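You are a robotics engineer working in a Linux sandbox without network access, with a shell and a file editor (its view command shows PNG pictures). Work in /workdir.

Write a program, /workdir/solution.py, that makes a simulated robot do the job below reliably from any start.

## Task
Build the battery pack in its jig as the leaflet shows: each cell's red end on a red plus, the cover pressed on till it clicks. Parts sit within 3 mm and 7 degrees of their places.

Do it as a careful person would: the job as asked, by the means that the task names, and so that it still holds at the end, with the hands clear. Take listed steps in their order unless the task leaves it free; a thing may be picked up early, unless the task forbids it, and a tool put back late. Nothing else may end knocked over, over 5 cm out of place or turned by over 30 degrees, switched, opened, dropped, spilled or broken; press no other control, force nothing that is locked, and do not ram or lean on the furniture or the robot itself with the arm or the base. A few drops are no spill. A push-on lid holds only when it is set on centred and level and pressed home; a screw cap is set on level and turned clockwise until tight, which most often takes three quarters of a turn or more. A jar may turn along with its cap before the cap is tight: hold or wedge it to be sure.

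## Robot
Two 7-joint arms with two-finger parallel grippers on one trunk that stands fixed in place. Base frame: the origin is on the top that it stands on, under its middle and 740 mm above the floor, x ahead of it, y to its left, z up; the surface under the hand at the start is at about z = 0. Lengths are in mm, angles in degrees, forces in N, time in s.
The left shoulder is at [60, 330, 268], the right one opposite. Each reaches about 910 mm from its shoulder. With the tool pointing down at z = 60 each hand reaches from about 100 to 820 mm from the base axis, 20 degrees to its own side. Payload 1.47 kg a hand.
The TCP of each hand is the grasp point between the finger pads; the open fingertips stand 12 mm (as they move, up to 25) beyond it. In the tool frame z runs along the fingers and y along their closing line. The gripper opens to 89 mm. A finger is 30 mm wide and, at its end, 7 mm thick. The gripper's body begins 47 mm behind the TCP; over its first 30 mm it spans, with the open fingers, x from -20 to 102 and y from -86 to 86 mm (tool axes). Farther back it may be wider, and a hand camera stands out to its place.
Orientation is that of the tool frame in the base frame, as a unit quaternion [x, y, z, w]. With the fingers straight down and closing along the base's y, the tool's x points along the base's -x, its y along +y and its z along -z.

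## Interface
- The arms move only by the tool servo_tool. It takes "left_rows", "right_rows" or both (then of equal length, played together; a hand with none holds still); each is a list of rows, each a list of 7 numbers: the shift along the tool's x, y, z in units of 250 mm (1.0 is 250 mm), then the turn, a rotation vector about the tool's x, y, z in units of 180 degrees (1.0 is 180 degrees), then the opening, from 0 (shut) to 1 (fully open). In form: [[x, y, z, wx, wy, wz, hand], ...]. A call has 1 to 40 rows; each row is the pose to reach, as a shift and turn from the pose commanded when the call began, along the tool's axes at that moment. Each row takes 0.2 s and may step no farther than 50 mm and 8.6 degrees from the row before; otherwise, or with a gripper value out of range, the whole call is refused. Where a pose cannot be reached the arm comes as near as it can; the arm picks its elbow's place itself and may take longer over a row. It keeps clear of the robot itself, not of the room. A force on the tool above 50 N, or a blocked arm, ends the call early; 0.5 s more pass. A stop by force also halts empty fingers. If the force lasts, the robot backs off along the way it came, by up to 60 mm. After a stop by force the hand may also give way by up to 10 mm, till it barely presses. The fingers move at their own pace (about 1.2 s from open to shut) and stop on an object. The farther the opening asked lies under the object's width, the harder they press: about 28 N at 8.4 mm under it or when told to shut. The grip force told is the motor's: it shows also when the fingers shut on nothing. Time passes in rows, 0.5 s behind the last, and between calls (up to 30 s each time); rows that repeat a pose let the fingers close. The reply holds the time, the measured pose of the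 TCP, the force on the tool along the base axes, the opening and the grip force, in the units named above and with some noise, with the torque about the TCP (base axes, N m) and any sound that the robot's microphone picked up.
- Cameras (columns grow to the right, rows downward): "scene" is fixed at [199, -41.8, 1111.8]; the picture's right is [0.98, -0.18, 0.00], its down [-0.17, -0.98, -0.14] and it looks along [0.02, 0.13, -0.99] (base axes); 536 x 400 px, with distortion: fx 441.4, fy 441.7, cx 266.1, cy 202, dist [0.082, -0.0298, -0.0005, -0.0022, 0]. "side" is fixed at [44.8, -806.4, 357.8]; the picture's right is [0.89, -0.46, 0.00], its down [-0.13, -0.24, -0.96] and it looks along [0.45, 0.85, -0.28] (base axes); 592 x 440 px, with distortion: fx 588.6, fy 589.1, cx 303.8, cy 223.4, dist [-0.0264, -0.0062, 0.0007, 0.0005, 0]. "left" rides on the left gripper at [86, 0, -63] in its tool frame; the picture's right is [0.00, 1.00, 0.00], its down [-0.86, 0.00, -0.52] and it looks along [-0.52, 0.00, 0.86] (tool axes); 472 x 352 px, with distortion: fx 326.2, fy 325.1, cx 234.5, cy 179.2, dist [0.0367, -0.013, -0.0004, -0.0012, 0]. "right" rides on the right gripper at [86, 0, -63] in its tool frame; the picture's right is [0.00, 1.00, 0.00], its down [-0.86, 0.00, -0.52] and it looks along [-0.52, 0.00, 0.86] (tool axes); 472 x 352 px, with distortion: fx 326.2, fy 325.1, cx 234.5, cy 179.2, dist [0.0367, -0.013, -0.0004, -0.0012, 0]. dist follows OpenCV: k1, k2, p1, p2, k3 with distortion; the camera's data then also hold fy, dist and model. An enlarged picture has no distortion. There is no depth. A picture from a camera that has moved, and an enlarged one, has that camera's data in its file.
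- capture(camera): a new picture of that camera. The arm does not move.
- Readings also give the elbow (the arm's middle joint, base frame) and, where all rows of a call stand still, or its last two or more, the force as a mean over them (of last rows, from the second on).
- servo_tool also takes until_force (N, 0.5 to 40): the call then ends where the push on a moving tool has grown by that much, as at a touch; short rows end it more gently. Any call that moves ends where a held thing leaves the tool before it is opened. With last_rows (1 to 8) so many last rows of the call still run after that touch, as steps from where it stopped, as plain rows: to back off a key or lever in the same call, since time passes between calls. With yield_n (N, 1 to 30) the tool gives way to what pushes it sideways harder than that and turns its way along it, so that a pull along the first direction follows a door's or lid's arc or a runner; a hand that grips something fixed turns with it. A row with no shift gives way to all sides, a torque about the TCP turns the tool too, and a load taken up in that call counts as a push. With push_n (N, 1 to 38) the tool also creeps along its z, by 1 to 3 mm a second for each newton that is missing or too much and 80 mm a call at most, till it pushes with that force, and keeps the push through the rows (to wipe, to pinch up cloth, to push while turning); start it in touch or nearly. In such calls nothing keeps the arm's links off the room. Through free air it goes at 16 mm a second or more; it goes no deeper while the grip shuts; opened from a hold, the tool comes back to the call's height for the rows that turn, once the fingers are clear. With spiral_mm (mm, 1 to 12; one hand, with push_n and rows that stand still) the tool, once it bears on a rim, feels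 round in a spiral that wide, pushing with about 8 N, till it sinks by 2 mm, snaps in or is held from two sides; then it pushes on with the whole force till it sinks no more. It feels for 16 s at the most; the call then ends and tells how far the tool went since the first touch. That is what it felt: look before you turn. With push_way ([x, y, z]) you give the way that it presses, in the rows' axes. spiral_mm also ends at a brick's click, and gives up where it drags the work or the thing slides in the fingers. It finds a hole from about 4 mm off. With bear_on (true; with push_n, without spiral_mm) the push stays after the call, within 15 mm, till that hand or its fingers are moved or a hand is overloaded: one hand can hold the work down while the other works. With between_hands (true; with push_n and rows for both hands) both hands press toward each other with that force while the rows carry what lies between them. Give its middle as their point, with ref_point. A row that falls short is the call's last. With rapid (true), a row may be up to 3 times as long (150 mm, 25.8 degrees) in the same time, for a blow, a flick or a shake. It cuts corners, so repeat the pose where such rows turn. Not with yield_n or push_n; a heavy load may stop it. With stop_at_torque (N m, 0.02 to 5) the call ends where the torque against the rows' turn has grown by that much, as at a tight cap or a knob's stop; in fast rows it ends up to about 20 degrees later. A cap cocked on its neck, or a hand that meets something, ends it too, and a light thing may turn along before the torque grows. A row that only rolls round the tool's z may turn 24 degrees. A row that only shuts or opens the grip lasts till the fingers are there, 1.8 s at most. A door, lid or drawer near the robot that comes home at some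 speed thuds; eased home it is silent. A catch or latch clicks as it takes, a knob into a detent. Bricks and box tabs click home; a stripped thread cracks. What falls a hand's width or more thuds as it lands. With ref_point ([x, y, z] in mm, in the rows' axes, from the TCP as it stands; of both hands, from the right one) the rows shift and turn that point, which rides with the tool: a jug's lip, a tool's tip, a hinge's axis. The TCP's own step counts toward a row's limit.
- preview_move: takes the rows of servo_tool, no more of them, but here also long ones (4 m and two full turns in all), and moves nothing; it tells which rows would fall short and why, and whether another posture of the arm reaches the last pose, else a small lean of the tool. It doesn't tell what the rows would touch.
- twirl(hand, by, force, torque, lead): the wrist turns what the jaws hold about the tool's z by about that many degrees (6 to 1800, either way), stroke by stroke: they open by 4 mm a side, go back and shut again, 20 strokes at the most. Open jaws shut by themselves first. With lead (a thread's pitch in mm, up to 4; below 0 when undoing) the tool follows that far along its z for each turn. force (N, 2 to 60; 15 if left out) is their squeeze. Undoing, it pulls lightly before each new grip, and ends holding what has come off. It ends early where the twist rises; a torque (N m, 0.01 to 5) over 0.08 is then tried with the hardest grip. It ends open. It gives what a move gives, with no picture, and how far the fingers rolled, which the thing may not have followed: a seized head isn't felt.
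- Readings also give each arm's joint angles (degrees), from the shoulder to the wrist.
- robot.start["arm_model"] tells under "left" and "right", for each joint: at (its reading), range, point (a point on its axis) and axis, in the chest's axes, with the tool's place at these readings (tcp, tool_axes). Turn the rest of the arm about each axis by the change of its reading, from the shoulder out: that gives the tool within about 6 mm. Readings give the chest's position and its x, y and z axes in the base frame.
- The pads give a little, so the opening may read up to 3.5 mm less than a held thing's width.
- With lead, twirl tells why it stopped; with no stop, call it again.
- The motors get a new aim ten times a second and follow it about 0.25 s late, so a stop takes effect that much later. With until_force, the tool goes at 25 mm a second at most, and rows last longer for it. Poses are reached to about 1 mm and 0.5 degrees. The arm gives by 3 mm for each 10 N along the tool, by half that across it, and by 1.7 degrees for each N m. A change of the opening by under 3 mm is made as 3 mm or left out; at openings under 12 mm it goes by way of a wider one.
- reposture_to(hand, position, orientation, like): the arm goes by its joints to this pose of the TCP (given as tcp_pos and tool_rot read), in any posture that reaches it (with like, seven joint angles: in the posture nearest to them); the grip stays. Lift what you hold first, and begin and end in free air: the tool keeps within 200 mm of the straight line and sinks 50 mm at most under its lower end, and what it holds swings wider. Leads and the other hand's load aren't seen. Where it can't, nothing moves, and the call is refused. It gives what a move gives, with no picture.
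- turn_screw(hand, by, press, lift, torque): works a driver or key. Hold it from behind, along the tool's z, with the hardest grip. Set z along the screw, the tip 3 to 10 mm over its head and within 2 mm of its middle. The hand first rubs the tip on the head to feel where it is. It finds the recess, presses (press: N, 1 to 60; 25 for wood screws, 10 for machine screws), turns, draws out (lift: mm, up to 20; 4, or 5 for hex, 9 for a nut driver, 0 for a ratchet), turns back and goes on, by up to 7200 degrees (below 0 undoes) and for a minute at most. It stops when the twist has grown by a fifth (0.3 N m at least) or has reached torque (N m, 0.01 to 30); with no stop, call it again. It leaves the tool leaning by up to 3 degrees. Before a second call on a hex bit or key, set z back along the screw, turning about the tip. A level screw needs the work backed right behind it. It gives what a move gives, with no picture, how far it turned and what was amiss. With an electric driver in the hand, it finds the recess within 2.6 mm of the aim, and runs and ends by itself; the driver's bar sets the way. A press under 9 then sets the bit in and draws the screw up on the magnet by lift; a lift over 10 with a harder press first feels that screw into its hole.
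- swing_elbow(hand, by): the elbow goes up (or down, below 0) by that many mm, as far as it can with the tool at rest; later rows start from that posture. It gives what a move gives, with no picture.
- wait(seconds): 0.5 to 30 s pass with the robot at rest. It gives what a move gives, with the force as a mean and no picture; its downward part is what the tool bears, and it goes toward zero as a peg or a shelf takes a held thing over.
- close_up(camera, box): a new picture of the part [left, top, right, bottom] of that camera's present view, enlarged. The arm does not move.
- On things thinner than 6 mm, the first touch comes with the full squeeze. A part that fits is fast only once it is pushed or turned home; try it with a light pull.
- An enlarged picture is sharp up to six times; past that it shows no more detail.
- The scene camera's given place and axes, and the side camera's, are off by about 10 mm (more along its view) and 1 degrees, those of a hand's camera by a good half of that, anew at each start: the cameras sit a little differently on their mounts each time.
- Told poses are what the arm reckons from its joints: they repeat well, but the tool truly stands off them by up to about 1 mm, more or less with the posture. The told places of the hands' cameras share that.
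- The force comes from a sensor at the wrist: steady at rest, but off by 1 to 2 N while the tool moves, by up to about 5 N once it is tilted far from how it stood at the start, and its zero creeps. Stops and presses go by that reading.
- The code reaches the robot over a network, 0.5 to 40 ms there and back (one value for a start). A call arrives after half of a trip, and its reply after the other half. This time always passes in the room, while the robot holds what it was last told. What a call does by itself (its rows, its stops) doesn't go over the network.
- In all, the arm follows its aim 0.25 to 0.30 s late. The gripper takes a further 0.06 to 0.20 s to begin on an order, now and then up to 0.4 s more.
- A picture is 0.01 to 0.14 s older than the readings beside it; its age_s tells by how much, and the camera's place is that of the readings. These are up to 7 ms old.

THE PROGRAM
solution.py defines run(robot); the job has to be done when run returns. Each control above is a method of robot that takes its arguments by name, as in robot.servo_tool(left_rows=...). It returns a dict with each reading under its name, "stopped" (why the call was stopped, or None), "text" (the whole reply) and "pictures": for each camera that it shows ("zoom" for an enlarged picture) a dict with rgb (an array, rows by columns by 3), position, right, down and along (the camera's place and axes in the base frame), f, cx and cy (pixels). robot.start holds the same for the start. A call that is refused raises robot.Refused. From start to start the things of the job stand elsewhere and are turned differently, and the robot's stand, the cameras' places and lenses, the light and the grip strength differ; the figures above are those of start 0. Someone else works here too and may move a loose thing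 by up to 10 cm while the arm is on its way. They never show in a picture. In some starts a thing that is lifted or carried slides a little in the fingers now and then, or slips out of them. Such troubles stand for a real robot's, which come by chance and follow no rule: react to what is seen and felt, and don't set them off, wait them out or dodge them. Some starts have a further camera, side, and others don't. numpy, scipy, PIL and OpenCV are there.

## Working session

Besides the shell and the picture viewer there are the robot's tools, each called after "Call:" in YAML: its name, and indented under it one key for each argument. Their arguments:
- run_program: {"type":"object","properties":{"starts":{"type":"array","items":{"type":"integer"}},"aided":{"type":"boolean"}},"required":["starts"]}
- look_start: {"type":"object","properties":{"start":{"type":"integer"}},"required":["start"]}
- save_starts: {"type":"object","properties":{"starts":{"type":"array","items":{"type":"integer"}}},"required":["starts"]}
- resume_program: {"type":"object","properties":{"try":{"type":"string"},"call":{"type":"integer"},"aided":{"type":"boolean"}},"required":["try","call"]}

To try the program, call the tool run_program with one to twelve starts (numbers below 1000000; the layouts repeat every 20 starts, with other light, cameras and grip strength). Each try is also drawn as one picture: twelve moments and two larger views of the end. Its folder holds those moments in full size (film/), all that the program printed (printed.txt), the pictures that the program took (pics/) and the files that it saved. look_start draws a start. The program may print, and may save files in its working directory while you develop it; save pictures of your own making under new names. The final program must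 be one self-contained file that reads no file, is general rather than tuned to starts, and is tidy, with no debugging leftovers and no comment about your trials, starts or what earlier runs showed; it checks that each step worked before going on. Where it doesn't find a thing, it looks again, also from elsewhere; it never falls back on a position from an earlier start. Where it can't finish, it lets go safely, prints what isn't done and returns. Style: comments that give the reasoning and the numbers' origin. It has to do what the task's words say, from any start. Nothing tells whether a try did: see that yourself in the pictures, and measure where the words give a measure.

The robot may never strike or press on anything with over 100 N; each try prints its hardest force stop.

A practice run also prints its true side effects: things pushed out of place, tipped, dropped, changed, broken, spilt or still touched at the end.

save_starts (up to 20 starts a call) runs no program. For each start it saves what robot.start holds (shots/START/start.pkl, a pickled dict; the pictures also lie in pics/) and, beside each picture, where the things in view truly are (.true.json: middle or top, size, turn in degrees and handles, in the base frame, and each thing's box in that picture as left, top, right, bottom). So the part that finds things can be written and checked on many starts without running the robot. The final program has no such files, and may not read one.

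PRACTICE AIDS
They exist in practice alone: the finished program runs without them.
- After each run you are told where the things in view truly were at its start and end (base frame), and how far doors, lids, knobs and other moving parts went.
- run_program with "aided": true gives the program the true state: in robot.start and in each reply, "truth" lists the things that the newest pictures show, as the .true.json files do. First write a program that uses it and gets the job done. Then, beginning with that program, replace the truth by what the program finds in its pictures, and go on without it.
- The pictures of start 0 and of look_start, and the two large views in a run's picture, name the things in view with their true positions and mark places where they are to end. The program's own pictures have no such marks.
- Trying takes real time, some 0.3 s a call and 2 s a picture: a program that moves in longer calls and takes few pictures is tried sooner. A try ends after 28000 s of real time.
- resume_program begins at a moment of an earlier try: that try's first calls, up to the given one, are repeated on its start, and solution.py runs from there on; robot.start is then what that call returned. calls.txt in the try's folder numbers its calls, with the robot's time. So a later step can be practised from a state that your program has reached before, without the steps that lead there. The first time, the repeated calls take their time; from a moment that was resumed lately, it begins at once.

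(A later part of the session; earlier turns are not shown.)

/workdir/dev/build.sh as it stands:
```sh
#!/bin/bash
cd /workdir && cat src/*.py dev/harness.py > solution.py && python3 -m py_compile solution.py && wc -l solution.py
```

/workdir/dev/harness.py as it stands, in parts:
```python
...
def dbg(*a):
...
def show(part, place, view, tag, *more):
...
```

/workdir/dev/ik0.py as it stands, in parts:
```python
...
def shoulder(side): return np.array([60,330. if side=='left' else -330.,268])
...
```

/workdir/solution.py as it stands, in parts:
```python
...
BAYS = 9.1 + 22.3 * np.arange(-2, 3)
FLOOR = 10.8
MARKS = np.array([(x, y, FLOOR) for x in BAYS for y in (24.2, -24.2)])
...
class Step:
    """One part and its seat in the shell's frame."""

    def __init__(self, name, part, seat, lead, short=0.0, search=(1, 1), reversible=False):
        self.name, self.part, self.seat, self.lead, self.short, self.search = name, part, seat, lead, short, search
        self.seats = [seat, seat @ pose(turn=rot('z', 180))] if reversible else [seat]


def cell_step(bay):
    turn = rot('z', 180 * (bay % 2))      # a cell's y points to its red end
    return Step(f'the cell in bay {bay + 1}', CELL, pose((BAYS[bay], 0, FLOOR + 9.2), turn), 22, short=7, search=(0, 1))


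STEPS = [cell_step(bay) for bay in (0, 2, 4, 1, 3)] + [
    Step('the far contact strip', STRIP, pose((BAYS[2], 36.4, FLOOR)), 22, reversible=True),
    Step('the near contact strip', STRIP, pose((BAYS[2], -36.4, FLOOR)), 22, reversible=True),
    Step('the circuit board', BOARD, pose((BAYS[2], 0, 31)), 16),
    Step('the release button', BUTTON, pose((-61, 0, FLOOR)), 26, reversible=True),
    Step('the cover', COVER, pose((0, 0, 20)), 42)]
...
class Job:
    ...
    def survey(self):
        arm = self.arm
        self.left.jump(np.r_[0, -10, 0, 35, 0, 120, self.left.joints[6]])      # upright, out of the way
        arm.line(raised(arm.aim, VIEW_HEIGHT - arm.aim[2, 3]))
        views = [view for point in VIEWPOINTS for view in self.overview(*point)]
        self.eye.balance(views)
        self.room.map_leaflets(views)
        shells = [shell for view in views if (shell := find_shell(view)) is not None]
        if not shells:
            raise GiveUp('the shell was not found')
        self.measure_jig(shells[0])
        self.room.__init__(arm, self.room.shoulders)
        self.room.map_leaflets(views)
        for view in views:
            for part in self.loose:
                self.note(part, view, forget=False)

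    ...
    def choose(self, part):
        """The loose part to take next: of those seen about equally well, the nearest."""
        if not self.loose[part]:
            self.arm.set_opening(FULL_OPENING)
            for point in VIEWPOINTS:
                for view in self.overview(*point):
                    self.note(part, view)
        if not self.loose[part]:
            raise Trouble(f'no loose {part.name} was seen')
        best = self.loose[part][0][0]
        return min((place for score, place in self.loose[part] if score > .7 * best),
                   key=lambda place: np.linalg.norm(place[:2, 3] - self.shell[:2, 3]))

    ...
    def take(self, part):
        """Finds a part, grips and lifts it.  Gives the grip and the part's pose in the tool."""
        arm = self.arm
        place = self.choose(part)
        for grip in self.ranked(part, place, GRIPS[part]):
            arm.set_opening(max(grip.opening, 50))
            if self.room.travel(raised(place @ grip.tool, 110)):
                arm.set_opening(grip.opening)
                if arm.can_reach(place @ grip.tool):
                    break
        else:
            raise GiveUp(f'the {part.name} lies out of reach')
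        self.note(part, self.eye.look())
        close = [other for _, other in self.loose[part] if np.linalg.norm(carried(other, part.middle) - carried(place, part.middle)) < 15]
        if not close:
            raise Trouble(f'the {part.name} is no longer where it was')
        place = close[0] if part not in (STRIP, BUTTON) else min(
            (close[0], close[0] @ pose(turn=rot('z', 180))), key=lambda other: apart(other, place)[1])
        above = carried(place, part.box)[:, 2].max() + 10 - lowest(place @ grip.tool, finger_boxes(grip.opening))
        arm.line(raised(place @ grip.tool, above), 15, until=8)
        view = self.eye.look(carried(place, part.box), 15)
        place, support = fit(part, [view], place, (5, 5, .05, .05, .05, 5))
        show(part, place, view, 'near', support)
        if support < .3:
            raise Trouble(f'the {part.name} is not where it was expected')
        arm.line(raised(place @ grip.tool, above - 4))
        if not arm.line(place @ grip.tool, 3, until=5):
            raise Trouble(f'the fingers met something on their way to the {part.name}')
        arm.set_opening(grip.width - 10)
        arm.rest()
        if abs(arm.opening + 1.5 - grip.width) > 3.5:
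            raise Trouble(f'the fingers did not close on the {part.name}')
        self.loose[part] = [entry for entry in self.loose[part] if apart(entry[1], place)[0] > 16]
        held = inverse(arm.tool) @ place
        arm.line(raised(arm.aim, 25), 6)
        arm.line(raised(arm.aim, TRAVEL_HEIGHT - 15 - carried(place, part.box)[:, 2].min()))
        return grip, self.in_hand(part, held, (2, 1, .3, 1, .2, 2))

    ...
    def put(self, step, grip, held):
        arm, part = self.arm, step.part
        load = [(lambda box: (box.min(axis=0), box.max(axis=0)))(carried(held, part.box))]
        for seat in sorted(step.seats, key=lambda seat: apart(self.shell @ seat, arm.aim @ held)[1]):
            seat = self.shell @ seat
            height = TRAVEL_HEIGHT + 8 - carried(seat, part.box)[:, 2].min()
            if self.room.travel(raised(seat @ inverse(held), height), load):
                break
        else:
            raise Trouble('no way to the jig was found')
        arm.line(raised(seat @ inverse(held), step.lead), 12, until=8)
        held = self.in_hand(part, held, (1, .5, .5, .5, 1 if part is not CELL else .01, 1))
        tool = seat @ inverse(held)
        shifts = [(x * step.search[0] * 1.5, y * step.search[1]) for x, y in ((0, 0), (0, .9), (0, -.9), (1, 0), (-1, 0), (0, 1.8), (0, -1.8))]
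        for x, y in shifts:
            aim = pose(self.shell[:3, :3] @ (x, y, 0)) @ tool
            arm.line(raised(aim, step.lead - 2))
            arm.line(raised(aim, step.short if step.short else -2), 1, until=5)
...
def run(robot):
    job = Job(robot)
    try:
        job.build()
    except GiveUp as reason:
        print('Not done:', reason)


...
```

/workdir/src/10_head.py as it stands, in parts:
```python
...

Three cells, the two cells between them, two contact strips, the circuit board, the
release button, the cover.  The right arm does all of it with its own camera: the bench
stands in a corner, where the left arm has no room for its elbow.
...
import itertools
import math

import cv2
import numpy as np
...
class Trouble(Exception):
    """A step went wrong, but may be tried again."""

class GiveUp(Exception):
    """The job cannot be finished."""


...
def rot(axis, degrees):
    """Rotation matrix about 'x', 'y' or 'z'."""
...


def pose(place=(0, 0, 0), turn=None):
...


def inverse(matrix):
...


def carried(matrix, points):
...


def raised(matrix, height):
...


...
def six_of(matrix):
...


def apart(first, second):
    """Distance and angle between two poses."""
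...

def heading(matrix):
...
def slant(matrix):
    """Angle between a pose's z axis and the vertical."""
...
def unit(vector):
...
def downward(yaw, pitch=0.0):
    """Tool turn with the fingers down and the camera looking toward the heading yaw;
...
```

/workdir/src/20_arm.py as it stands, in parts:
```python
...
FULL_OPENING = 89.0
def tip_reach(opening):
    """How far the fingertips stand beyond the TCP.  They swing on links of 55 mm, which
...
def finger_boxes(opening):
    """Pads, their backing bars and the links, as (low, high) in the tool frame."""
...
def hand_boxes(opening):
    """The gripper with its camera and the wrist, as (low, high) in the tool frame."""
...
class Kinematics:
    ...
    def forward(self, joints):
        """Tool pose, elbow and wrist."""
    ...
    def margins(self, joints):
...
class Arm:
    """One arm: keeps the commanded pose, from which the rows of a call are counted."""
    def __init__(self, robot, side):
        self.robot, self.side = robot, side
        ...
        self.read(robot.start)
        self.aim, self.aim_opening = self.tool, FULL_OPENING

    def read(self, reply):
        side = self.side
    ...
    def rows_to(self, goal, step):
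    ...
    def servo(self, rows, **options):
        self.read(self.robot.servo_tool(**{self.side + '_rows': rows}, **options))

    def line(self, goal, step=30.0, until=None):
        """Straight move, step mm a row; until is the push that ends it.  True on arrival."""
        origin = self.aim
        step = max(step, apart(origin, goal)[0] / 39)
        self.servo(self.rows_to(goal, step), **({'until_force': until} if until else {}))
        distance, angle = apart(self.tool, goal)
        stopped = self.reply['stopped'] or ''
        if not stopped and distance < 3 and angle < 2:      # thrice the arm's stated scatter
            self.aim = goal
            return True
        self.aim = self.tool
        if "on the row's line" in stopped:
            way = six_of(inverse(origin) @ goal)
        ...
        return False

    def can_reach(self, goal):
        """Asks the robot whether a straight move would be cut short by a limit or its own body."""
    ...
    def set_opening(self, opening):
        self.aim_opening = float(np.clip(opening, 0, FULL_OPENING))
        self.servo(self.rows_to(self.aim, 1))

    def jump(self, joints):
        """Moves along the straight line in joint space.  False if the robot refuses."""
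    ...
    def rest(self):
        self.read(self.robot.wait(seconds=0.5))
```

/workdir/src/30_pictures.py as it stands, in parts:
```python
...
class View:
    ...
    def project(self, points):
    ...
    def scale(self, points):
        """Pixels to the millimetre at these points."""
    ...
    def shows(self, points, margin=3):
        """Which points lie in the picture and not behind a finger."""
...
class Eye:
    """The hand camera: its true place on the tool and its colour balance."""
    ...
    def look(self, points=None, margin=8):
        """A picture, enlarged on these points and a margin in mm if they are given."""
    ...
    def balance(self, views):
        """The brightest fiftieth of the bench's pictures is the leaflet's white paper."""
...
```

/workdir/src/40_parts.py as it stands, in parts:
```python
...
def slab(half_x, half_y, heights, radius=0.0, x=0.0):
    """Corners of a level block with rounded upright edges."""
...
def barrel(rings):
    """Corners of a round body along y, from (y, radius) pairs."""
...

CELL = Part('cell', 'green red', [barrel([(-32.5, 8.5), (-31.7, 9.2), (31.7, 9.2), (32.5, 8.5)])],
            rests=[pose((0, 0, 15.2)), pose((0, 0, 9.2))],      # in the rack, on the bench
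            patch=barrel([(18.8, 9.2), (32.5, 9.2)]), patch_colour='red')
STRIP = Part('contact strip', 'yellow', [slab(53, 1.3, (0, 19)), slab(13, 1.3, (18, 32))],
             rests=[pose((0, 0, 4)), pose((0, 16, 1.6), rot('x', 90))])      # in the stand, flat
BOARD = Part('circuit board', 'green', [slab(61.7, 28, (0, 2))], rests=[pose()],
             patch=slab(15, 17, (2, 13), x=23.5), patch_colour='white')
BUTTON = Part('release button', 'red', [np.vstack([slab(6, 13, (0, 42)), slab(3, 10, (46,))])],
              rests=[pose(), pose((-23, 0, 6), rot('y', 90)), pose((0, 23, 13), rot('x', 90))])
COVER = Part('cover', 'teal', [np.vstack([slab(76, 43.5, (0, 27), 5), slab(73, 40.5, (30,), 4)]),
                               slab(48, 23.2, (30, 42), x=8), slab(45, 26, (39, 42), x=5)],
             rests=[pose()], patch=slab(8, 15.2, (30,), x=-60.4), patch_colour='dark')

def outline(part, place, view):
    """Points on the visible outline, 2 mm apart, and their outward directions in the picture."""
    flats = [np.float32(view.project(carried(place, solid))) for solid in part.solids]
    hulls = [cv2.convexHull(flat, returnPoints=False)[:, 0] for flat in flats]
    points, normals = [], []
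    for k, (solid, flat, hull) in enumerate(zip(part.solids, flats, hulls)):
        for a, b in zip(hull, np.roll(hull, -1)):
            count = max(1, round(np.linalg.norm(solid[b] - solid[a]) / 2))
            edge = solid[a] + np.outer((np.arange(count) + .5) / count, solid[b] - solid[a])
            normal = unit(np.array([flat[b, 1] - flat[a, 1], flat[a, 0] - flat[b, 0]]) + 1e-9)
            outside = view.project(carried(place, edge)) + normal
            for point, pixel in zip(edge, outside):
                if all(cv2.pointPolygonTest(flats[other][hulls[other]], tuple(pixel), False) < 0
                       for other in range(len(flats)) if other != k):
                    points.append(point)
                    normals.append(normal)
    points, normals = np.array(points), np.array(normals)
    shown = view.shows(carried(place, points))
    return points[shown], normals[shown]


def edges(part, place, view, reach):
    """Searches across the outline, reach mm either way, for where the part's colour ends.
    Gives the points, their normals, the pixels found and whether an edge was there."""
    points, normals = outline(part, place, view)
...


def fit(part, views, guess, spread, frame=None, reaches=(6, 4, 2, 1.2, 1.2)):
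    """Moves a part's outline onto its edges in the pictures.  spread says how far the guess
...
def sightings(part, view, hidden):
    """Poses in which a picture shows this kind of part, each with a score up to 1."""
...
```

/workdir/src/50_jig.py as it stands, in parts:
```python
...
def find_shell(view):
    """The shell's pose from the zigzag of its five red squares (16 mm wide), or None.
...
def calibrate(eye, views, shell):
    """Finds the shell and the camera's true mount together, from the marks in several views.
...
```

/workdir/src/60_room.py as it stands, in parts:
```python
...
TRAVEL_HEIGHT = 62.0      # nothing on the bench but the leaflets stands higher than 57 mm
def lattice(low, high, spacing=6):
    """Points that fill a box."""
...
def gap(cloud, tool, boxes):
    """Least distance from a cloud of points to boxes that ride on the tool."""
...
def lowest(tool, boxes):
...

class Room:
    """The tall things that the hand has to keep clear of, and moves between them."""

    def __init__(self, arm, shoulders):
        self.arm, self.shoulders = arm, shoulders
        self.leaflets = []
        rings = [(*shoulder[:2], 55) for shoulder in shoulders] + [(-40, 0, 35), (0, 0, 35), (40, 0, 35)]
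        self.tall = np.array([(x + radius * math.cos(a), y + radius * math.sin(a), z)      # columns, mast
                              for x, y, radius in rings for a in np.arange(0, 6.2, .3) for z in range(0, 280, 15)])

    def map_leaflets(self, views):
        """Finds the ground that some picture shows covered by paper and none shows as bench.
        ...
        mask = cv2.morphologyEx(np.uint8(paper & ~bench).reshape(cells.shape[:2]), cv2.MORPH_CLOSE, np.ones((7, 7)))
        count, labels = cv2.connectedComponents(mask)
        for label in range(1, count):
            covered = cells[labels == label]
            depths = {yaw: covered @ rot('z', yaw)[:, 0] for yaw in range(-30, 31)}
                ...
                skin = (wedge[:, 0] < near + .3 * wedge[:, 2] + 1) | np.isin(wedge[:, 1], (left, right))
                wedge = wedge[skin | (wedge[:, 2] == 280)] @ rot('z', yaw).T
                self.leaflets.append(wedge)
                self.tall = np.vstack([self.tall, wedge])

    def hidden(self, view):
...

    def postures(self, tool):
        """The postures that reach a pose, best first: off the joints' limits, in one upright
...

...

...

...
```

```bash
cd /workdir && python3 - <<'E'
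s=open('src/40_parts.py').read()
i=s.index("def outline("); j=s.index("def edges(")
s=s[:i]+'''def outline(part, place, view):
    """Points, 2 mm apart, on the visible border of the part's colour, and for each the
    direction in the picture that leads out of it."""
    shapes = part.solids + ([part.patch] if part.patch_colour in ('white', 'dark') else [])
    flats = [np.float32(view.project(carried(place, shape))) for shape in shapes]
    hulls = [cv2.convexHull(flat, returnPoints=False)[:, 0] for flat in flats]
    points, normals = [], []
    for k, (shape, flat, hull) in enumerate(zip(shapes, flats, hulls)):
        inward = shape is part.patch
        for a, b in zip(hull, np.roll(hull, -1)):
            count = max(1, round(np.linalg.norm(shape[b] - shape[a]) / 2))
            edge = shape[a] + np.outer((np.arange(count) + .5) / count, shape[b] - shape[a])
            normal = unit(np.array([flat[b, 1] - flat[a, 1], flat[a, 0] - flat[b, 0]]) + 1e-9)
            for point, pixel in zip(edge, view.project(carried(place, edge)) + normal):
                if inward == any(cv2.pointPolygonTest(flats[other][hulls[other]], tuple(pixel), False) > 0
                                 for other in range(len(shapes)) if other != k):
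                    points.append(point)
                    normals.append(-normal if inward else normal)
    points, normals = np.array(points), np.array(normals)
    shown = view.shows(carried(place, points))
    return points[shown], normals[shown]


'''+s[j:]
s=s.replace("barrel([(-32.5, 8.5), (-31.7, 9.2), (31.7, 9.2), (32.5, 8.5)])","barrel([(-32.5, 8.6), (-31.7, 9.3), (31.7, 9.3), (32.5, 8.6)])")
s=s.replace("rests=[pose((0, 0, 15.2)), pose((0, 0, 9.2))]","rests=[pose((0, 0, 15.3)), pose((0, 0, 9.3))]").replace("barrel([(18.8, 9.2), (32.5, 9.2)])","barrel([(18.8, 9.3), (32.5, 9.3)])")
s=s.replace("slab(53, 1.3, (0, 19)), slab(13, 1.3, (18, 32))","slab(53, 1.2, (0, 19)), slab(13, 1.2, (18, 32))")
open('src/40_parts.py','w').write(s)

s=open('src/60_room.py').read()
i=s.index("    def postures")
s=s[:i]+'''    def postures(self, tool, wrists=(False, True)):
        """Unlike postures that reach a pose, with their costs, best first: off the joints'
        limits, in one upright plane (the told pose then errs alike each time), elbow high.
        wrists says whether the wrist may be flipped, as it must be close to the shoulder."""
        kinematics = self.arm.kinematics

        def cost(joints):
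            twist = abs(joints[4])
            return (np.maximum(20 - kinematics.margins(joints), 0).sum() * 3 + .2 * abs(joints[2])
                    + .3 * min(twist, 180 - twist) + 60 * flipped(joints) - .2 * kinematics.forward(joints)[1][2]
                    + .02 * abs(joints - self.arm.joints).sum())

        best = []
        for joints in sorted((q for q in kinematics.postures(tool) if flipped(q) in wrists), key=cost):
            if all(abs(joints - other).max() > 25 for _, other in best):
                best.append((cost(joints), joints))
        return best[:5]

    def way_clear(self, joints, boxes):
        """Whether the hand stays high and off the tall things along a line in joint space."""
        count = 4 + int(abs(joints - self.arm.joints).max() / 8)
        tools = [self.arm.kinematics.forward(q)[0] for q in np.linspace(self.arm.joints, joints, count)]
        heights = [lowest(tool, boxes) for tool in tools]
        if min(heights) < min(TRAVEL_HEIGHT, heights[0] - 1):
            return False
        gaps = [gap(self.tall, tool, boxes) for tool in tools]
        return min(gaps) >= min(20, gaps[0] - 1, gaps[-1] - 1) and gaps[-1] > 3

    def swing(self, joints):
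        """Goes to a posture; in three legs where the robot finds the swing too wide for one."""
        return self.arm.jump(joints) or all(
            self.arm.jump(leg) for leg in np.linspace(self.arm.joints, joints, 4)[1:])

    def travel(self, goal, load=(), onward=None, wrists=(False,)):
        """Takes the tool to a pose, as low as the way allows, and in a posture from which it
        can go straight on to onward.  load holds the boxes of what is carried."""
        arm = self.arm
        boxes = hand_boxes(arm.opening) + list(load)
        dead_ends = []
        for lift in (0, 40, 100, 200):
            rise = goal[2, 3] + lift - arm.aim[2, 3]
            for _, joints in self.postures(raised(goal, lift), wrists):
                if any(abs(joints - other).max() < 25 for other in dead_ends):
                    continue
                if lift and rise > 5 and not self.way_clear(joints, boxes):
                    arm.line(raised(arm.aim, rise))
                    rise = 0
                if self.way_clear(joints, boxes) and self.swing(joints):
                    if (not lift or arm.can_reach(goal) and arm.line(goal)) and (
                            onward is None or arm.can_reach(onward)):
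                        return True
                    dead_ends.append(joints)
                    if len(dead_ends) == 3:
                        return False
        return False
'''
s=s.replace("class Room:",'''def flipped(joints):
    return bool(abs(joints[4]) > 90)


class Room:''')
s=s.replace("        self.leaflets = []\n","")
s=s.replace("        self.tall = np.array([(x + radius","        self.body = np.array([(x + radius")
s=s.replace("for z in range(0, 280, 15)])\n","for z in range(0, 280, 15)])\n        self.leaflets, self.tall = [], self.body\n")
s=s.replace("        count, labels = cv2.connectedComponents(mask)\n","        count, labels = cv2.connectedComponents(mask)\n        self.leaflets = []\n")
s=s.replace('''                wedge = wedge[skin | (wedge[:, 2] == 280)] @ rot('z', yaw).T
                self.leaflets.append(wedge)
                self.tall = np.vstack([self.tall, wedge])
''','''                self.leaflets.append(wedge[skin | (wedge[:, 2] == 280)] @ rot('z', yaw).T)
        self.tall = np.vstack([self.body, *self.leaflets])
''')
open('src/60_room.py','w').write(s)

s=open('src/20_arm.py').read()
s=s.replace('''        self.read(self.robot.servo_tool(**{self.side + '_rows': rows}, **options))
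''','''        self.read(self.robot.servo_tool(**{self.side + '_rows': rows}, **options))
        self.check_load()

    def check_load(self):
        """Fingers that shut on by themselves have lost what they held."""
        if self.held_width and (self.opening < self.held_width - 1.6 or 'left the tool' in self.reply['text']):
            self.aim, self.held_width = self.tool, None
            raise Dropped('it slipped out of the fingers')
''')
s=s.replace("        self.aim, self.aim_opening = self.tool, FULL_OPENING\n","        self.aim, self.aim_opening = self.tool, FULL_OPENING\n        self.held_width = None\n")
s=s.replace('''        self.aim_opening = float(np.clip(opening, 0, FULL_OPENING))
''','''        self.aim_opening, self.held_width = float(np.clip(opening, 0, FULL_OPENING)), None
''')
s=s.replace('''        self.aim = goal
        if self.reply['stopped']:
''','''        self.aim = goal
        self.check_load()
        if self.reply['stopped']:
''')
s=s.replace('''        self.read(self.robot.wait(seconds=0.5))
''','''        self.read(self.robot.wait(seconds=0.5))
        self.check_load()
''')
open('src/20_arm.py','w').write(s)
s=open('src/10_head.py').read()
s=s.replace("class GiveUp",'''class Dropped(Trouble):
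    """The fingers lost a part."""


class GiveUp''')
s=s.replace("import math\n","import math\nfrom collections import namedtuple\n")
open('src/10_head.py','w').write(s)
E
cat > src/70_job.py <<'E'


# ---------------------------------------------------------------------------------- job

class Grip:
    """A way to hold a part: the width between the pads, the height of the fingertips and the
    hand's heading in the part's frame.  A spare grip only serves to set the part aside."""

    def __init__(self, width, tips, yaw, x=0.0, penalty=0.0, spare=False):
        self.width, self.penalty, self.spare = width, penalty, spare
        self.tool = pose((x, 0, tips + tip_reach(width)), downward(yaw))
        self.opening = width + 10


GRIPS = {
    # By the ends, since neighbours leave no room at the sides; the tips just pass the axis.
    CELL: [Grip(65, -1, yaw) for yaw in (0, 180)] + [Grip(18.6, -4, yaw, spare=True) for yaw in (90, -90)],
    STRIP: [Grip(2.4, 20.5, yaw) for yaw in (0, 180)],
    BOARD: [Grip(34, 5, yaw, 23.5) for yaw in (0, 180)] + [Grip(30, 5, yaw, 23.5, 20) for yaw in (90, -90)],
    BUTTON: [Grip(12, 30, yaw) for yaw in (90, -90)] + [Grip(26, 30, yaw, 0, 40) for yaw in (0, 180)],
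    COVER: [Grip(52, 32, 0, -8), Grip(52, 32, 180, 8)] + [Grip(52, 32, yaw, x, 40, spare=True) for yaw in (0, 180) for x in (-24, 30)],
}


class Step:
    """One part and its seat in the shell's frame."""

    def __init__(self, name, part, seat, lead, short=0.0, search=(1, 1)):
        self.name, self.part, self.seat, self.lead, self.short, self.search = name, part, seat, lead, short, search


def cell_step(bay):
    turn = rot('z', 180 * (bay % 2))      # a cell's y points to its red end
    return Step(f'the cell in bay {bay + 1}', CELL, pose((BAYS[bay], 0, FLOOR + 9.3), turn), 22, short=7, search=(0, 1))


STEPS = [cell_step(bay) for bay in (0, 2, 4, 1, 3)] + [
    Step('the far contact strip', STRIP, pose((BAYS[2], 36.4, FLOOR)), 22),
    Step('the near contact strip', STRIP, pose((BAYS[2], -36.4, FLOOR)), 22),
    Step('the circuit board', BOARD, pose((BAYS[2], 0, 30.5)), 16),
    Step('the release button', BUTTON, pose((-61, 0, FLOOR)), 26),
    Step('the cover', COVER, pose((0, 0, 19.5)), 42)]

# x, y and pitch of the tool for pictures of the whole bench, from above the leaflet's top.
VIEWPOINTS = [(270, -350, -15), (330, -350, 10), (270, -110, -15), (300, 0, 15), (270, 130, -15)]
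VIEW_HEIGHT = 380

Sighting = namedtuple('Sighting', 'score part place')


def alike(part, place, like):
    """Of the poses in which a part looks the same, the one nearest to like."""
    places = [place, place @ pose(turn=rot('z', 180))] if part in (STRIP, BUTTON) else [place]
    return min(places, key=lambda other: apart(other, like)[1])


def covers(part, place, point, margin=4):
    """Whether a point lies over or under the part."""
    outline = cv2.convexHull(np.float32(carried(place, part.box)[:, :2]))
    return cv2.pointPolygonTest(outline, (float(point[0]), float(point[1])), True) > -margin


def bounds(points):
    return points.min(axis=0), points.max(axis=0)


class Job:
    def __init__(self, robot):
        self.robot = robot
        self.arm, self.left = Arm(robot, 'right'), Arm(robot, 'left')
        self.eye = Eye(robot, self.arm)
        self.room = Room(self.arm, [self.arm.kinematics.shoulder, self.left.kinematics.shoulder])
        self.shell = None
        self.loose = []        # sightings of the parts that lie about
        self.vacated = []      # the same for the places that parts were taken from
        self.done = []

    # ---- looking

    def overview(self, x, y, pitch):
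        if self.room.travel(pose((x, y, VIEW_HEIGHT), downward(0, pitch))):
            return [self.eye.look()]
        return []

    def survey(self):
        arm = self.arm
        self.left.jump(np.r_[0, -10, 0, 35, 0, 120, self.left.joints[6]])      # upright, out of the way
        arm.line(raised(arm.aim, VIEW_HEIGHT - arm.aim[2, 3]))
        views = [view for point in VIEWPOINTS for view in self.overview(*point)]
        self.eye.balance(views)
        self.room.map_leaflets(views)
        shells = [shell for view in views if (shell := find_shell(view)) is not None]
        if not shells:
            raise GiveUp('the shell was not found')
        self.measure_jig(shells[0])
        self.room.map_leaflets(views)
        for view in views:
            self.note(view, GRIPS, forget=False)
        dbg('loose', [(round(s.score, 2), s.part.name, carried(s.place, s.part.middle).round().tolist(), round(heading(s.place)), round(slant(s.place))) for s in self.loose])

    def measure_jig(self, shell):
        views = []
        for x, y, z, yaw in ((-30, 10, 290, 90), (30, 10, 150, 90), (0, 0, 190, 0), (0, -10, 150, -90), (0, 0, 190, 180)):
            if self.room.travel(shell @ pose((BAYS[2] + x, y, z), downward(yaw))):
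                views.append(self.eye.look(carried(shell, MARKS), 32))
        self.shell, scatter = calibrate(self.eye, views, shell)
        dbg('shell', self.shell[:2, 3], heading(self.shell), scatter)

    def note(self, view, parts, forget=True):
        """Brings the list of loose parts up to date with a picture.  Where two sightings
        overlap the better one stands, so a cell's red end is not taken for the button."""
        hidden = self.room.hidden(view)
        fresh = [Sighting(score, part, place) for part in parts for score, place in sightings(part, view, hidden)]
        older = [old for old in self.loose if not (
            forget and old.part in parts and view.shows(carried(old.place, [old.part.middle]), 20).all())]
        self.loose = []
        for new in sorted(older + fresh, key=lambda entry: -entry.score):
            middle = carried(new.place, new.part.middle)
            taken = self.loose + [Sighting(1, step.part, self.shell @ step.seat) for step in self.done if step.part is new.part]
            if new.score > .45 and not any(covers(old.part, old.place, middle, 2) for old in taken):
                self.loose.append(new)
        if forget:
            dbg('note', [(round(s.score, 2), carried(s.place, s.part.middle).round().tolist(), round(heading(s.place)), round(slant(s.place))) for s in self.loose if s.part in parts])

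    def choose(self, part):
        """The loose part to take next: of those seen about equally well, the nearest to the jig."""
        points = sorted(VIEWPOINTS, key=lambda point: np.linalg.norm(self.arm.tool[:2, 3] - point[:2]))
        while not any(entry.part is part for entry in self.loose):
            if not points:
                raise Trouble(f'no loose {part.name} was seen')
            self.arm.set_opening(FULL_OPENING)
            for view in self.overview(*points.pop(0)):
                self.note(view, [part])
        seen = [entry for entry in self.loose if entry.part is part]
        return min((entry.place for entry in seen if entry.score > .75 * seen[0].score),
                   key=lambda place: np.linalg.norm(place[:2, 3] - self.shell[:2, 3]))

    # ---- taking

    def clutter(self, part, place):
        """Points of all that is on the bench, except the part at this place."""
        middle = carried(place, part.middle)
        things = [carried(entry.place, lattice(entry.part.low, entry.part.high)) for entry in self.loose
                  if entry.score > .55 and not (entry.part is part and covers(part, entry.place, middle))]
        return np.vstack([self.room.tall, *things])

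    def grips_for(self, part, place):
        """The grips that fit the part where it lies, best first, each with the wrist it needs."""
        cloud, options = self.clutter(part, place), []
        for grip in GRIPS[part]:
            tool, boxes = place @ grip.tool, hand_boxes(grip.opening)
            room = min(gap(cloud, raised(tool, height), boxes) for height in (0, 30, 60))
            if tool[2, 2] < -.4 and lowest(tool, boxes) > 0 and room > 1:
                for flip in (False, True):
                    for cost, _ in self.room.postures(tool, (flip,))[:1]:
                        cost += grip.penalty + 3 * max(0, 25 - room) + 500 * (flip or grip.spare)
                        options.append((cost, grip, flip))
        return [option[1:] for option in sorted(options, key=lambda option: option[0])]

    def approach(self, part, place):
        """Brings the hand over a part, with a grip that the arm can go down to."""
        for grip, flip in self.grips_for(part, place):
            self.arm.set_opening(grip.opening)
            if self.room.travel(raised(place @ grip.tool, 110), onward=place @ grip.tool, wrists=(flip,)):
                return grip
        self.loose = [entry for entry in self.loose if entry.place is not place]
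        raise Trouble(f'the {part.name} lies out of reach')

    def take(self, part):
        """Finds a part, grips and lifts it.  Gives the grip and the part's pose in the tool."""
        arm = self.arm
        place = self.choose(part)
        grip = self.approach(part, place)
        self.note(self.eye.look(), [part])
        near = [alike(part, entry.place, place) for entry in self.loose if entry.part is part]
        near = [other for other in near if np.less(apart(other, place), (15, 20)).all()]
        if not near:
            raise Trouble(f'the {part.name} is no longer where it was')
        place = near[0]
        above = carried(place, part.box)[:, 2].max() + 10 - lowest(place @ grip.tool, finger_boxes(grip.opening))
        if not arm.line(raised(place @ grip.tool, above), 15, until=8):
            raise Trouble(f'the hand was stopped above the {part.name}')
        view = self.eye.look(carried(place, part.box), 15)
        place, support = fit(part, [view], place, (5, 5, .05, .05, .05, 5))
        show(part, place, view, 'near', support)
        if support < .4:
            raise Trouble(f'the {part.name} is not where it was expected')
        arm.line(raised(place @ grip.tool, above - 4))
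        if not arm.line(place @ grip.tool, 3, until=5):
            raise Trouble(f'the fingers met something on their way to the {part.name}')
        arm.set_opening(grip.width - 10)
        arm.rest()
        if not -3.5 < arm.opening - grip.width < 1.5 or arm.opening < 1.2:
            raise Trouble(f'the fingers did not close on the {part.name}')
        arm.held_width = arm.opening
        middle = carried(place, part.middle)
        self.loose = [entry for entry in self.loose if not (entry.part is part and covers(part, entry.place, middle))]
        self.vacated.append(Sighting(1, part, place))
        held = self.in_hand(part, inverse(arm.tool) @ place, fresh=True)
        arm.line(raised(arm.aim, 24), 6)
        arm.line(raised(arm.aim, TRAVEL_HEIGHT + 8 - carried(arm.aim @ held, part.box)[:, 2].min()), 15)
        return grip, held

    def in_hand(self, part, held, fresh=False):
        """The part's pose in the tool.  Closing pads centre and square it; after that it can
        only slide and turn between them, and is taken to have done so only if the picture
        says so, because one picture tells a slide along the line of sight poorly."""
        view = self.eye.look(carried(self.arm.tool @ held, part.box), 10)
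        frame = view.tool @ pose((0, 0, tip_reach(self.arm.opening) - 4))
        spread = (.5, 1, .1, 1, .05, 2) if fresh else (.3, .3, .1, .3, .05, .3)
        place, support = fit(part, [view], view.tool @ held, spread, frame, reaches=(3, 2, 1.2, 1.2))
        slid, slid_support = fit(part, [view], view.tool @ held, (3, .5, 4, .5, 8 * (part is not CELL) + .01, .5), frame)
        points, normals = outline(part, slid, view)
        shift = abs(((view.project(carried(slid, points)) - view.project(carried(place, points))) * normals).sum(axis=1)
                    / view.scale(carried(slid, points))).max(initial=0)
        rel = lambda p: six_of(inverse(frame) @ p @ inverse(view.tool @ held) @ frame)
        if not fresh and shift > .6 and slid_support >= support:
            dbg('SLID', shift, support, rel(place))
            place, support = slid, slid_support
        show(part, place, view, 'grip' if fresh else 'hand', support, rel(place), shift, rel(slid)[[0, 2, 4]])
        return inverse(view.tool) @ place

    def set_aside(self, part, grip, held):
        """Puts a part down where the usual grip and posture can take it: a cell into a free
        groove of the rack, since it would roll, anything else on the nearest free bench."""
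        arm = self.arm
        origin = self.vacated.pop().place
        spots = [entry.place for entry in self.vacated if entry.part is part and part in (CELL, STRIP)]
        if not spots:
            shifts = [(x, y, 0) for x in range(-200, 201, 20) for y in range(-200, 201, 20)]
            spots = [pose(shift) @ origin for shift in sorted(shifts, key=np.linalg.norm)]
        cloud = np.vstack([self.clutter(part, origin), carried(self.shell, lattice((-90, -55, 0), (90, 55, 30)))])
        load = [bounds(carried(held, part.box))]
        for spot in spots:
            tool = spot @ inverse(held)
            reaches = [np.linalg.norm((tool[:3, 3] - shoulder)[:2]) for shoulder in self.room.shoulders]
            if 250 < reaches[0] < 650 and reaches[1] > 170 and spot[0, 3] > 170 and gap(cloud, tool, hand_boxes(grip.opening) + load) > 12:
                above = raised(tool, TRAVEL_HEIGHT + 8 - carried(spot, part.box)[:, 2].min())
                if self.room.travel(above, load, tool, (flipped(arm.joints),)):
                    break
        else:
            raise GiveUp(f'there is no room to put the {part.name} down')
        arm.line(raised(tool, 12), 12, until=8)
        arm.line(raised(tool, -3), 2, until=4)
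        self.loose.insert(0, Sighting(.9, part, spot))
        self.release(grip.width)

    def release(self, width):
        self.arm.set_opening(width + 5)
        self.arm.rest()
        self.arm.line(raised(self.arm.aim, 32), 8)
        self.arm.line(raised(self.arm.aim, 80))

    # ---- placing

    def put(self, step, grip, held):
        arm, part = self.arm, step.part
        load = [bounds(carried(held, part.box))]
        seat = alike(part, self.shell @ step.seat, arm.aim @ held)
        height = TRAVEL_HEIGHT + 8 - carried(seat, part.box)[:, 2].min()
        if not self.room.travel(raised(seat @ inverse(held), height), load):
            raise GiveUp('no way to the jig was found')
        held = self.in_hand(part, held)
        arm.line(raised(seat @ inverse(held), step.lead), 12, until=8)
        held = self.in_hand(part, held)
        tool = seat @ inverse(held)
        shifts = [(x * step.search[0] * 1.5, y * step.search[1]) for x, y in ((0, 0), (0, .9), (0, -.9), (1, 0), (-1, 0), (0, 1.8), (0, -1.8))]
        for x, y in shifts:
            aim = pose(self.shell[:3, :3] @ (x, y, 0)) @ tool
            arm.line(raised(aim, step.lead - 2))
            arm.line(raised(aim, step.short if step.short else -2), 1, until=5)
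            arm.rest()
            off = self.shell[:3, :3].T @ ((arm.tool @ held)[:3, 3] - seat[:3, 3])
            dbg('lowered', x, y, off, arm.force)
            if off[2] < step.short + (1.5 if step.short else 2.5) or part is COVER:
                break
        if part is COVER:
            arm.servo(arm.rows_to(arm.aim, 1) * 15, push_n=30)
            dbg(arm.reply['text'])
            arm.aim = arm.tool
        self.release(grip.width)
        arm.set_opening(FULL_OPENING)
        view = self.eye.look(carried(seat, part.box), 15)
        place, support = fit(part, [view], seat, (3, 3, 3, 5, 5 * (part is not CELL) + .01, 5))
        show(part, place, view, 'seated', support, six_of(inverse(seat) @ place))

    def build(self):
        self.survey()
        for step in STEPS:
            for attempt in range(6):
                try:
                    dbg('=====', step.name)
                    grip, held = self.take(step.part)
                    if grip.spare or flipped(self.arm.joints):
                        dbg('ASIDE')
                        self.set_aside(step.part, grip, held)
                        continue
                    self.put(step, grip, held)
                    self.done.append(step)
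                    break
                except Trouble as trouble:
                    dbg('TROUBLE', trouble)
                    print(step.name, trouble)
                    if self.arm.held_width:
                        raise GiveUp('holding')
                    self.arm.set_opening(self.arm.opening + 6)
                    self.arm.line(raised(self.arm.aim, max(0, 170 - self.arm.aim[2, 3])))
                    self.arm.set_opening(FULL_OPENING)
                    self.note(self.eye.look(), [step.part])
            else:
                raise GiveUp('x')


def run(robot):
    job = Job(robot)
    try:
        job.build()
    except GiveUp as reason:
        print('Not done:', reason)
E
dev/build.sh
```

```text
1174 solution.py
```

Call:
run_program:
  starts: [3,0,16,1]
  aided: true

```text
start 3: the program ran to its end; ended at 341 s after 309 calls; force stops 0; side effects: none; picture: runs/010_start3/film.png
truly, at the start (base frame, mm): battery cell middle [292.0, 216.0, 15.0], turned -81.0 degrees; battery cell middle [298.0, 184.0, 15.0], turned -81.0 degrees; battery cell middle [303.0, 151.0, 15.0], turned -81.0 degrees; battery cell middle [308.0, 118.0, 15.0], turned -81.0 degrees; battery cell middle [313.0, 86.0, 15.0], turned -81.0 degrees; contact strip middle [392.0, 130.0, 20.0], turned -81.0 degrees; contact strip middle [432.0, 136.0, 20.0], turned -81.0 degrees; circuit board middle [433.0, -169.0, 7.0], turned -97.0 degrees; release button middle [175.0, -184.0, 23.0], turned 78.0 degrees; battery cover middle [232.0, -395.0, 21.0], turned 76.0 degrees; battery lower shell middle [308.0, -76.0, 22.0], turned -81.0 degrees; battery leaflet middle [608.0, 34.0, 133.0], turned -84.0 degrees
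truly, at the end (base frame, mm): battery cell middle [316.0, -130.0, 19.0], turned -81.0 degrees; battery cell middle [309.0, -85.0, 19.0], turned -81.0 degrees; battery cell middle [303.0, -41.0, 19.0], turned -81.0 degrees; battery cell middle [308.0, 119.0, 15.0], turned -81.0 degrees; battery cell middle [314.0, 101.0, 17.0], turned 99.0 degrees; contact strip middle [392.0, 130.0, 20.0], turned -81.0 degrees; contact strip middle [432.0, 136.0, 20.0], turned -81.0 degrees; circuit board middle [433.0, -169.0, 7.0], turned -97.0 degrees; release button middle [175.0, -184.0, 23.0], turned 78.0 degrees; battery cover middle [232.0, -395.0, 21.0], turned 76.0 degrees
the cell in bay 1 it slipped out of the fingers
the cell in bay 5 the cell is no longer where it was
the cell in bay 2 no loose cell was seen
the cell in bay 2 no loose cell was seen
the cell in bay 2 no loose cell was seen
the cell in bay 2 no loose cell was seen
the cell in bay 2 no loose cell was seen
the cell in bay 2 no loose cell was seen
Not done: x

start 0: the program ran to its end; ended at 293 s after 255 calls; force stops 0; side effects: none; picture: runs/010_start0/film.png
truly, at the start (base frame, mm): battery cell middle [242.0, 366.0, 15.0], turned -81.0 degrees; battery cell middle [248.0, 334.0, 15.0], turned -81.0 degrees; battery cell middle [253.0, 301.0, 15.0], turned -81.0 degrees; battery cell middle [258.0, 268.0, 15.0], turned -81.0 degrees; battery cell middle [263.0, 236.0, 15.0], turned -81.0 degrees; contact strip middle [342.0, 280.0, 20.0], turned -81.0 degrees; contact strip middle [382.0, 286.0, 20.0], turned -81.0 degrees; circuit board middle [372.0, -216.0, 7.0], turned -4.0 degrees; release button middle [158.0, -62.0, 23.0], turned 113.0 degrees; battery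 cover middle [142.0, -195.0, 21.0], turned -148.0 degrees; short breaker point middle [399.0, -558.0, 84.0], turned -81.0 degrees; battery leaflet middle [530.0, 93.0, 133.0], turned -88.0 degrees
truly, at the end (base frame, mm): battery cell middle [242.0, 366.0, 15.0], turned -81.0 degrees; battery cell middle [257.0, 87.0, 19.0], turned 99.0 degrees; battery cell middle [267.0, 21.0, 19.0], turned -81.0 degrees; battery cell middle [260.0, 65.0, 19.0], turned -81.0 degrees; battery cell middle [253.0, 109.0, 19.0], turned -81.0 degrees; contact strip middle [342.0, 280.0, 20.0], turned -81.0 degrees; contact strip middle [382.0, 286.0, 20.0], turned -81.0 degrees; circuit board middle [372.0, -216.0, 7.0], turned -4.0 degrees; release button middle [158.0, -62.0, 23.0], turned 113.0 degrees; battery cover middle [142.0, -195.0, 21.0], turned -148.0 degrees; battery lower shell middle [259.0, 74.0, 22.0], turned -81.0 degrees; battery leaflet middle [530.0, 93.0, 133.0], turned -88.0 degrees
the cell in bay 4 the cell lies out of reach
the cell in bay 4 the cell is no longer where it was
the cell in bay 4 the cell lies out of reach
the cell in bay 4 the cell lies out of reach
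the cell in bay 4 the cell lies out of reach
the cell in bay 4 the cell lies out of reach
Not done: x

start 16: the program ran to its end; ended at 297 s after 261 calls; force stops 0; side effects: none; picture: runs/010_start16/film.png
truly, at the start (base frame, mm): battery cell middle [192.0, 316.0, 15.0], turned -81.0 degrees; battery cell middle [198.0, 284.0, 15.0], turned -81.0 degrees; battery cell middle [203.0, 251.0, 15.0], turned -81.0 degrees; battery cell middle [208.0, 218.0, 15.0], turned -81.0 degrees; battery cell middle [213.0, 186.0, 15.0], turned -81.0 degrees; contact strip middle [292.0, 230.0, 20.0], turned -81.0 degrees; contact strip middle [332.0, 236.0, 20.0], turned -81.0 degrees; circuit board middle [344.0, -204.0, 7.0], turned 84.0 degrees; release button middle [378.0, -332.0, 23.0], turned -117.0 degrees; battery cover middle [150.0, -189.0, 21.0], turned -42.0 degrees; battery leaflet middle [523.0, 46.0, 133.0], turned -84.0 degrees; battery lower shell middle [208.0, 24.0, 22.0], turned -81.0 degrees
truly, at the end (base frame, mm): battery cell middle [207.0, 37.0, 19.0], turned 99.0 degrees; battery cell middle [217.0, -29.0, 19.0], turned -81.0 degrees; battery cell middle [209.0, 15.0, 19.0], turned -81.0 degrees; battery cell middle [415.0, -58.0, 9.0], turned 159.0 degrees; battery cell middle [202.0, 59.0, 19.0], turned -81.0 degrees; contact strip middle [292.0, 230.0, 20.0], turned -81.0 degrees; contact strip middle [332.0, 236.0, 20.0], turned -81.0 degrees; circuit board middle [344.0, -204.0, 7.0], turned 84.0 degrees; release button middle [378.0, -332.0, 23.0], turned -117.0 degrees; battery cover middle [150.0, -189.0, 21.0], turned -42.0 degrees; battery leaflet middle [523.0, 46.0, 133.0], turned -84.0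 degrees; battery lower shell middle [208.0, 24.0, 22.0], turned -81.0 degrees
the cell in bay 3 it slipped out of the fingers
the cell in bay 3 the fingers met something on their way to the cell
the cell in bay 4 the cell is no longer where it was
the cell in bay 4 the cell lies out of reach
the cell in bay 4 the cell is no longer where it was
the cell in bay 4 the cell lies out of reach
the cell in bay 4 the cell lies out of reach
the cell in bay 4 the cell lies out of reach
Not done: x

start 1: the program ran to its end; ended at 1055 s after 840 calls; force stops 0; side effects: none; picture: runs/010_start1/film.png
truly, at the start (base frame, mm): battery cell middle [242.0, 216.0, 15.0], turned -81.0 degrees; battery cell middle [248.0, 184.0, 15.0], turned -81.0 degrees; battery cell middle [253.0, 151.0, 15.0], turned -81.0 degrees; battery cell middle [258.0, 118.0, 15.0], turned -81.0 degrees; battery cell middle [264.0, 86.0, 15.0], turned -81.0 degrees; contact strip middle [342.0, 130.0, 20.0], turned -81.0 degrees; contact strip middle [382.0, 136.0, 20.0], turned -81.0 degrees; circuit board middle [498.0, -396.0, 7.0], turned -78.0 degrees; release button middle [375.0, -18.0, 23.0], turned -162.0 degrees; battery cover middle [206.0, -315.0, 21.0], turned 105.0 degrees; battery leaflet middle [542.0, -24.0, 133.0], turned -91.0 degrees; battery lower shell middle [258.0, -76.0, 22.0], turned -81.0 degrees
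truly, at the end (base frame, mm): battery cell middle [262.0, -108.0, 19.0], turned 99.0 degrees; battery cell middle [255.0, -64.0, 19.0], turned 99.0 degrees; battery cell middle [266.0, -130.0, 19.0], turned -81.0 degrees; battery cell middle [259.0, -86.0, 19.0], turned -81.0 degrees; battery cell middle [252.0, -41.0, 19.0], turned -81.0 degrees; contact strip middle [293.0, -78.0, 32.0], turned -80.0 degrees; contact strip middle [222.0, -89.0, 32.0], turned -81.0 degrees; circuit board middle [252.0, -80.0, 40.0], turned -82.0 degrees; release button middle [240.0, 13.0, 18.0], turned -85.0 degrees; battery cover middle [205.0, -316.0, 21.0], turned 105.0 degrees; battery lower shell middle [258.0, -77.0, 22.0], turned -81.0 degrees; short breaker point middle [399.0, -708.0, 84.0], turned -81.0 degrees
the cover the cover is no longer where it was
the cover the fingers did not close on the cover
the cover the fingers did not close on the cover
the cover the fingers did not close on the cover
the cover the fingers did not close on the cover
the cover the fingers did not close on the cover
Not done: x
```

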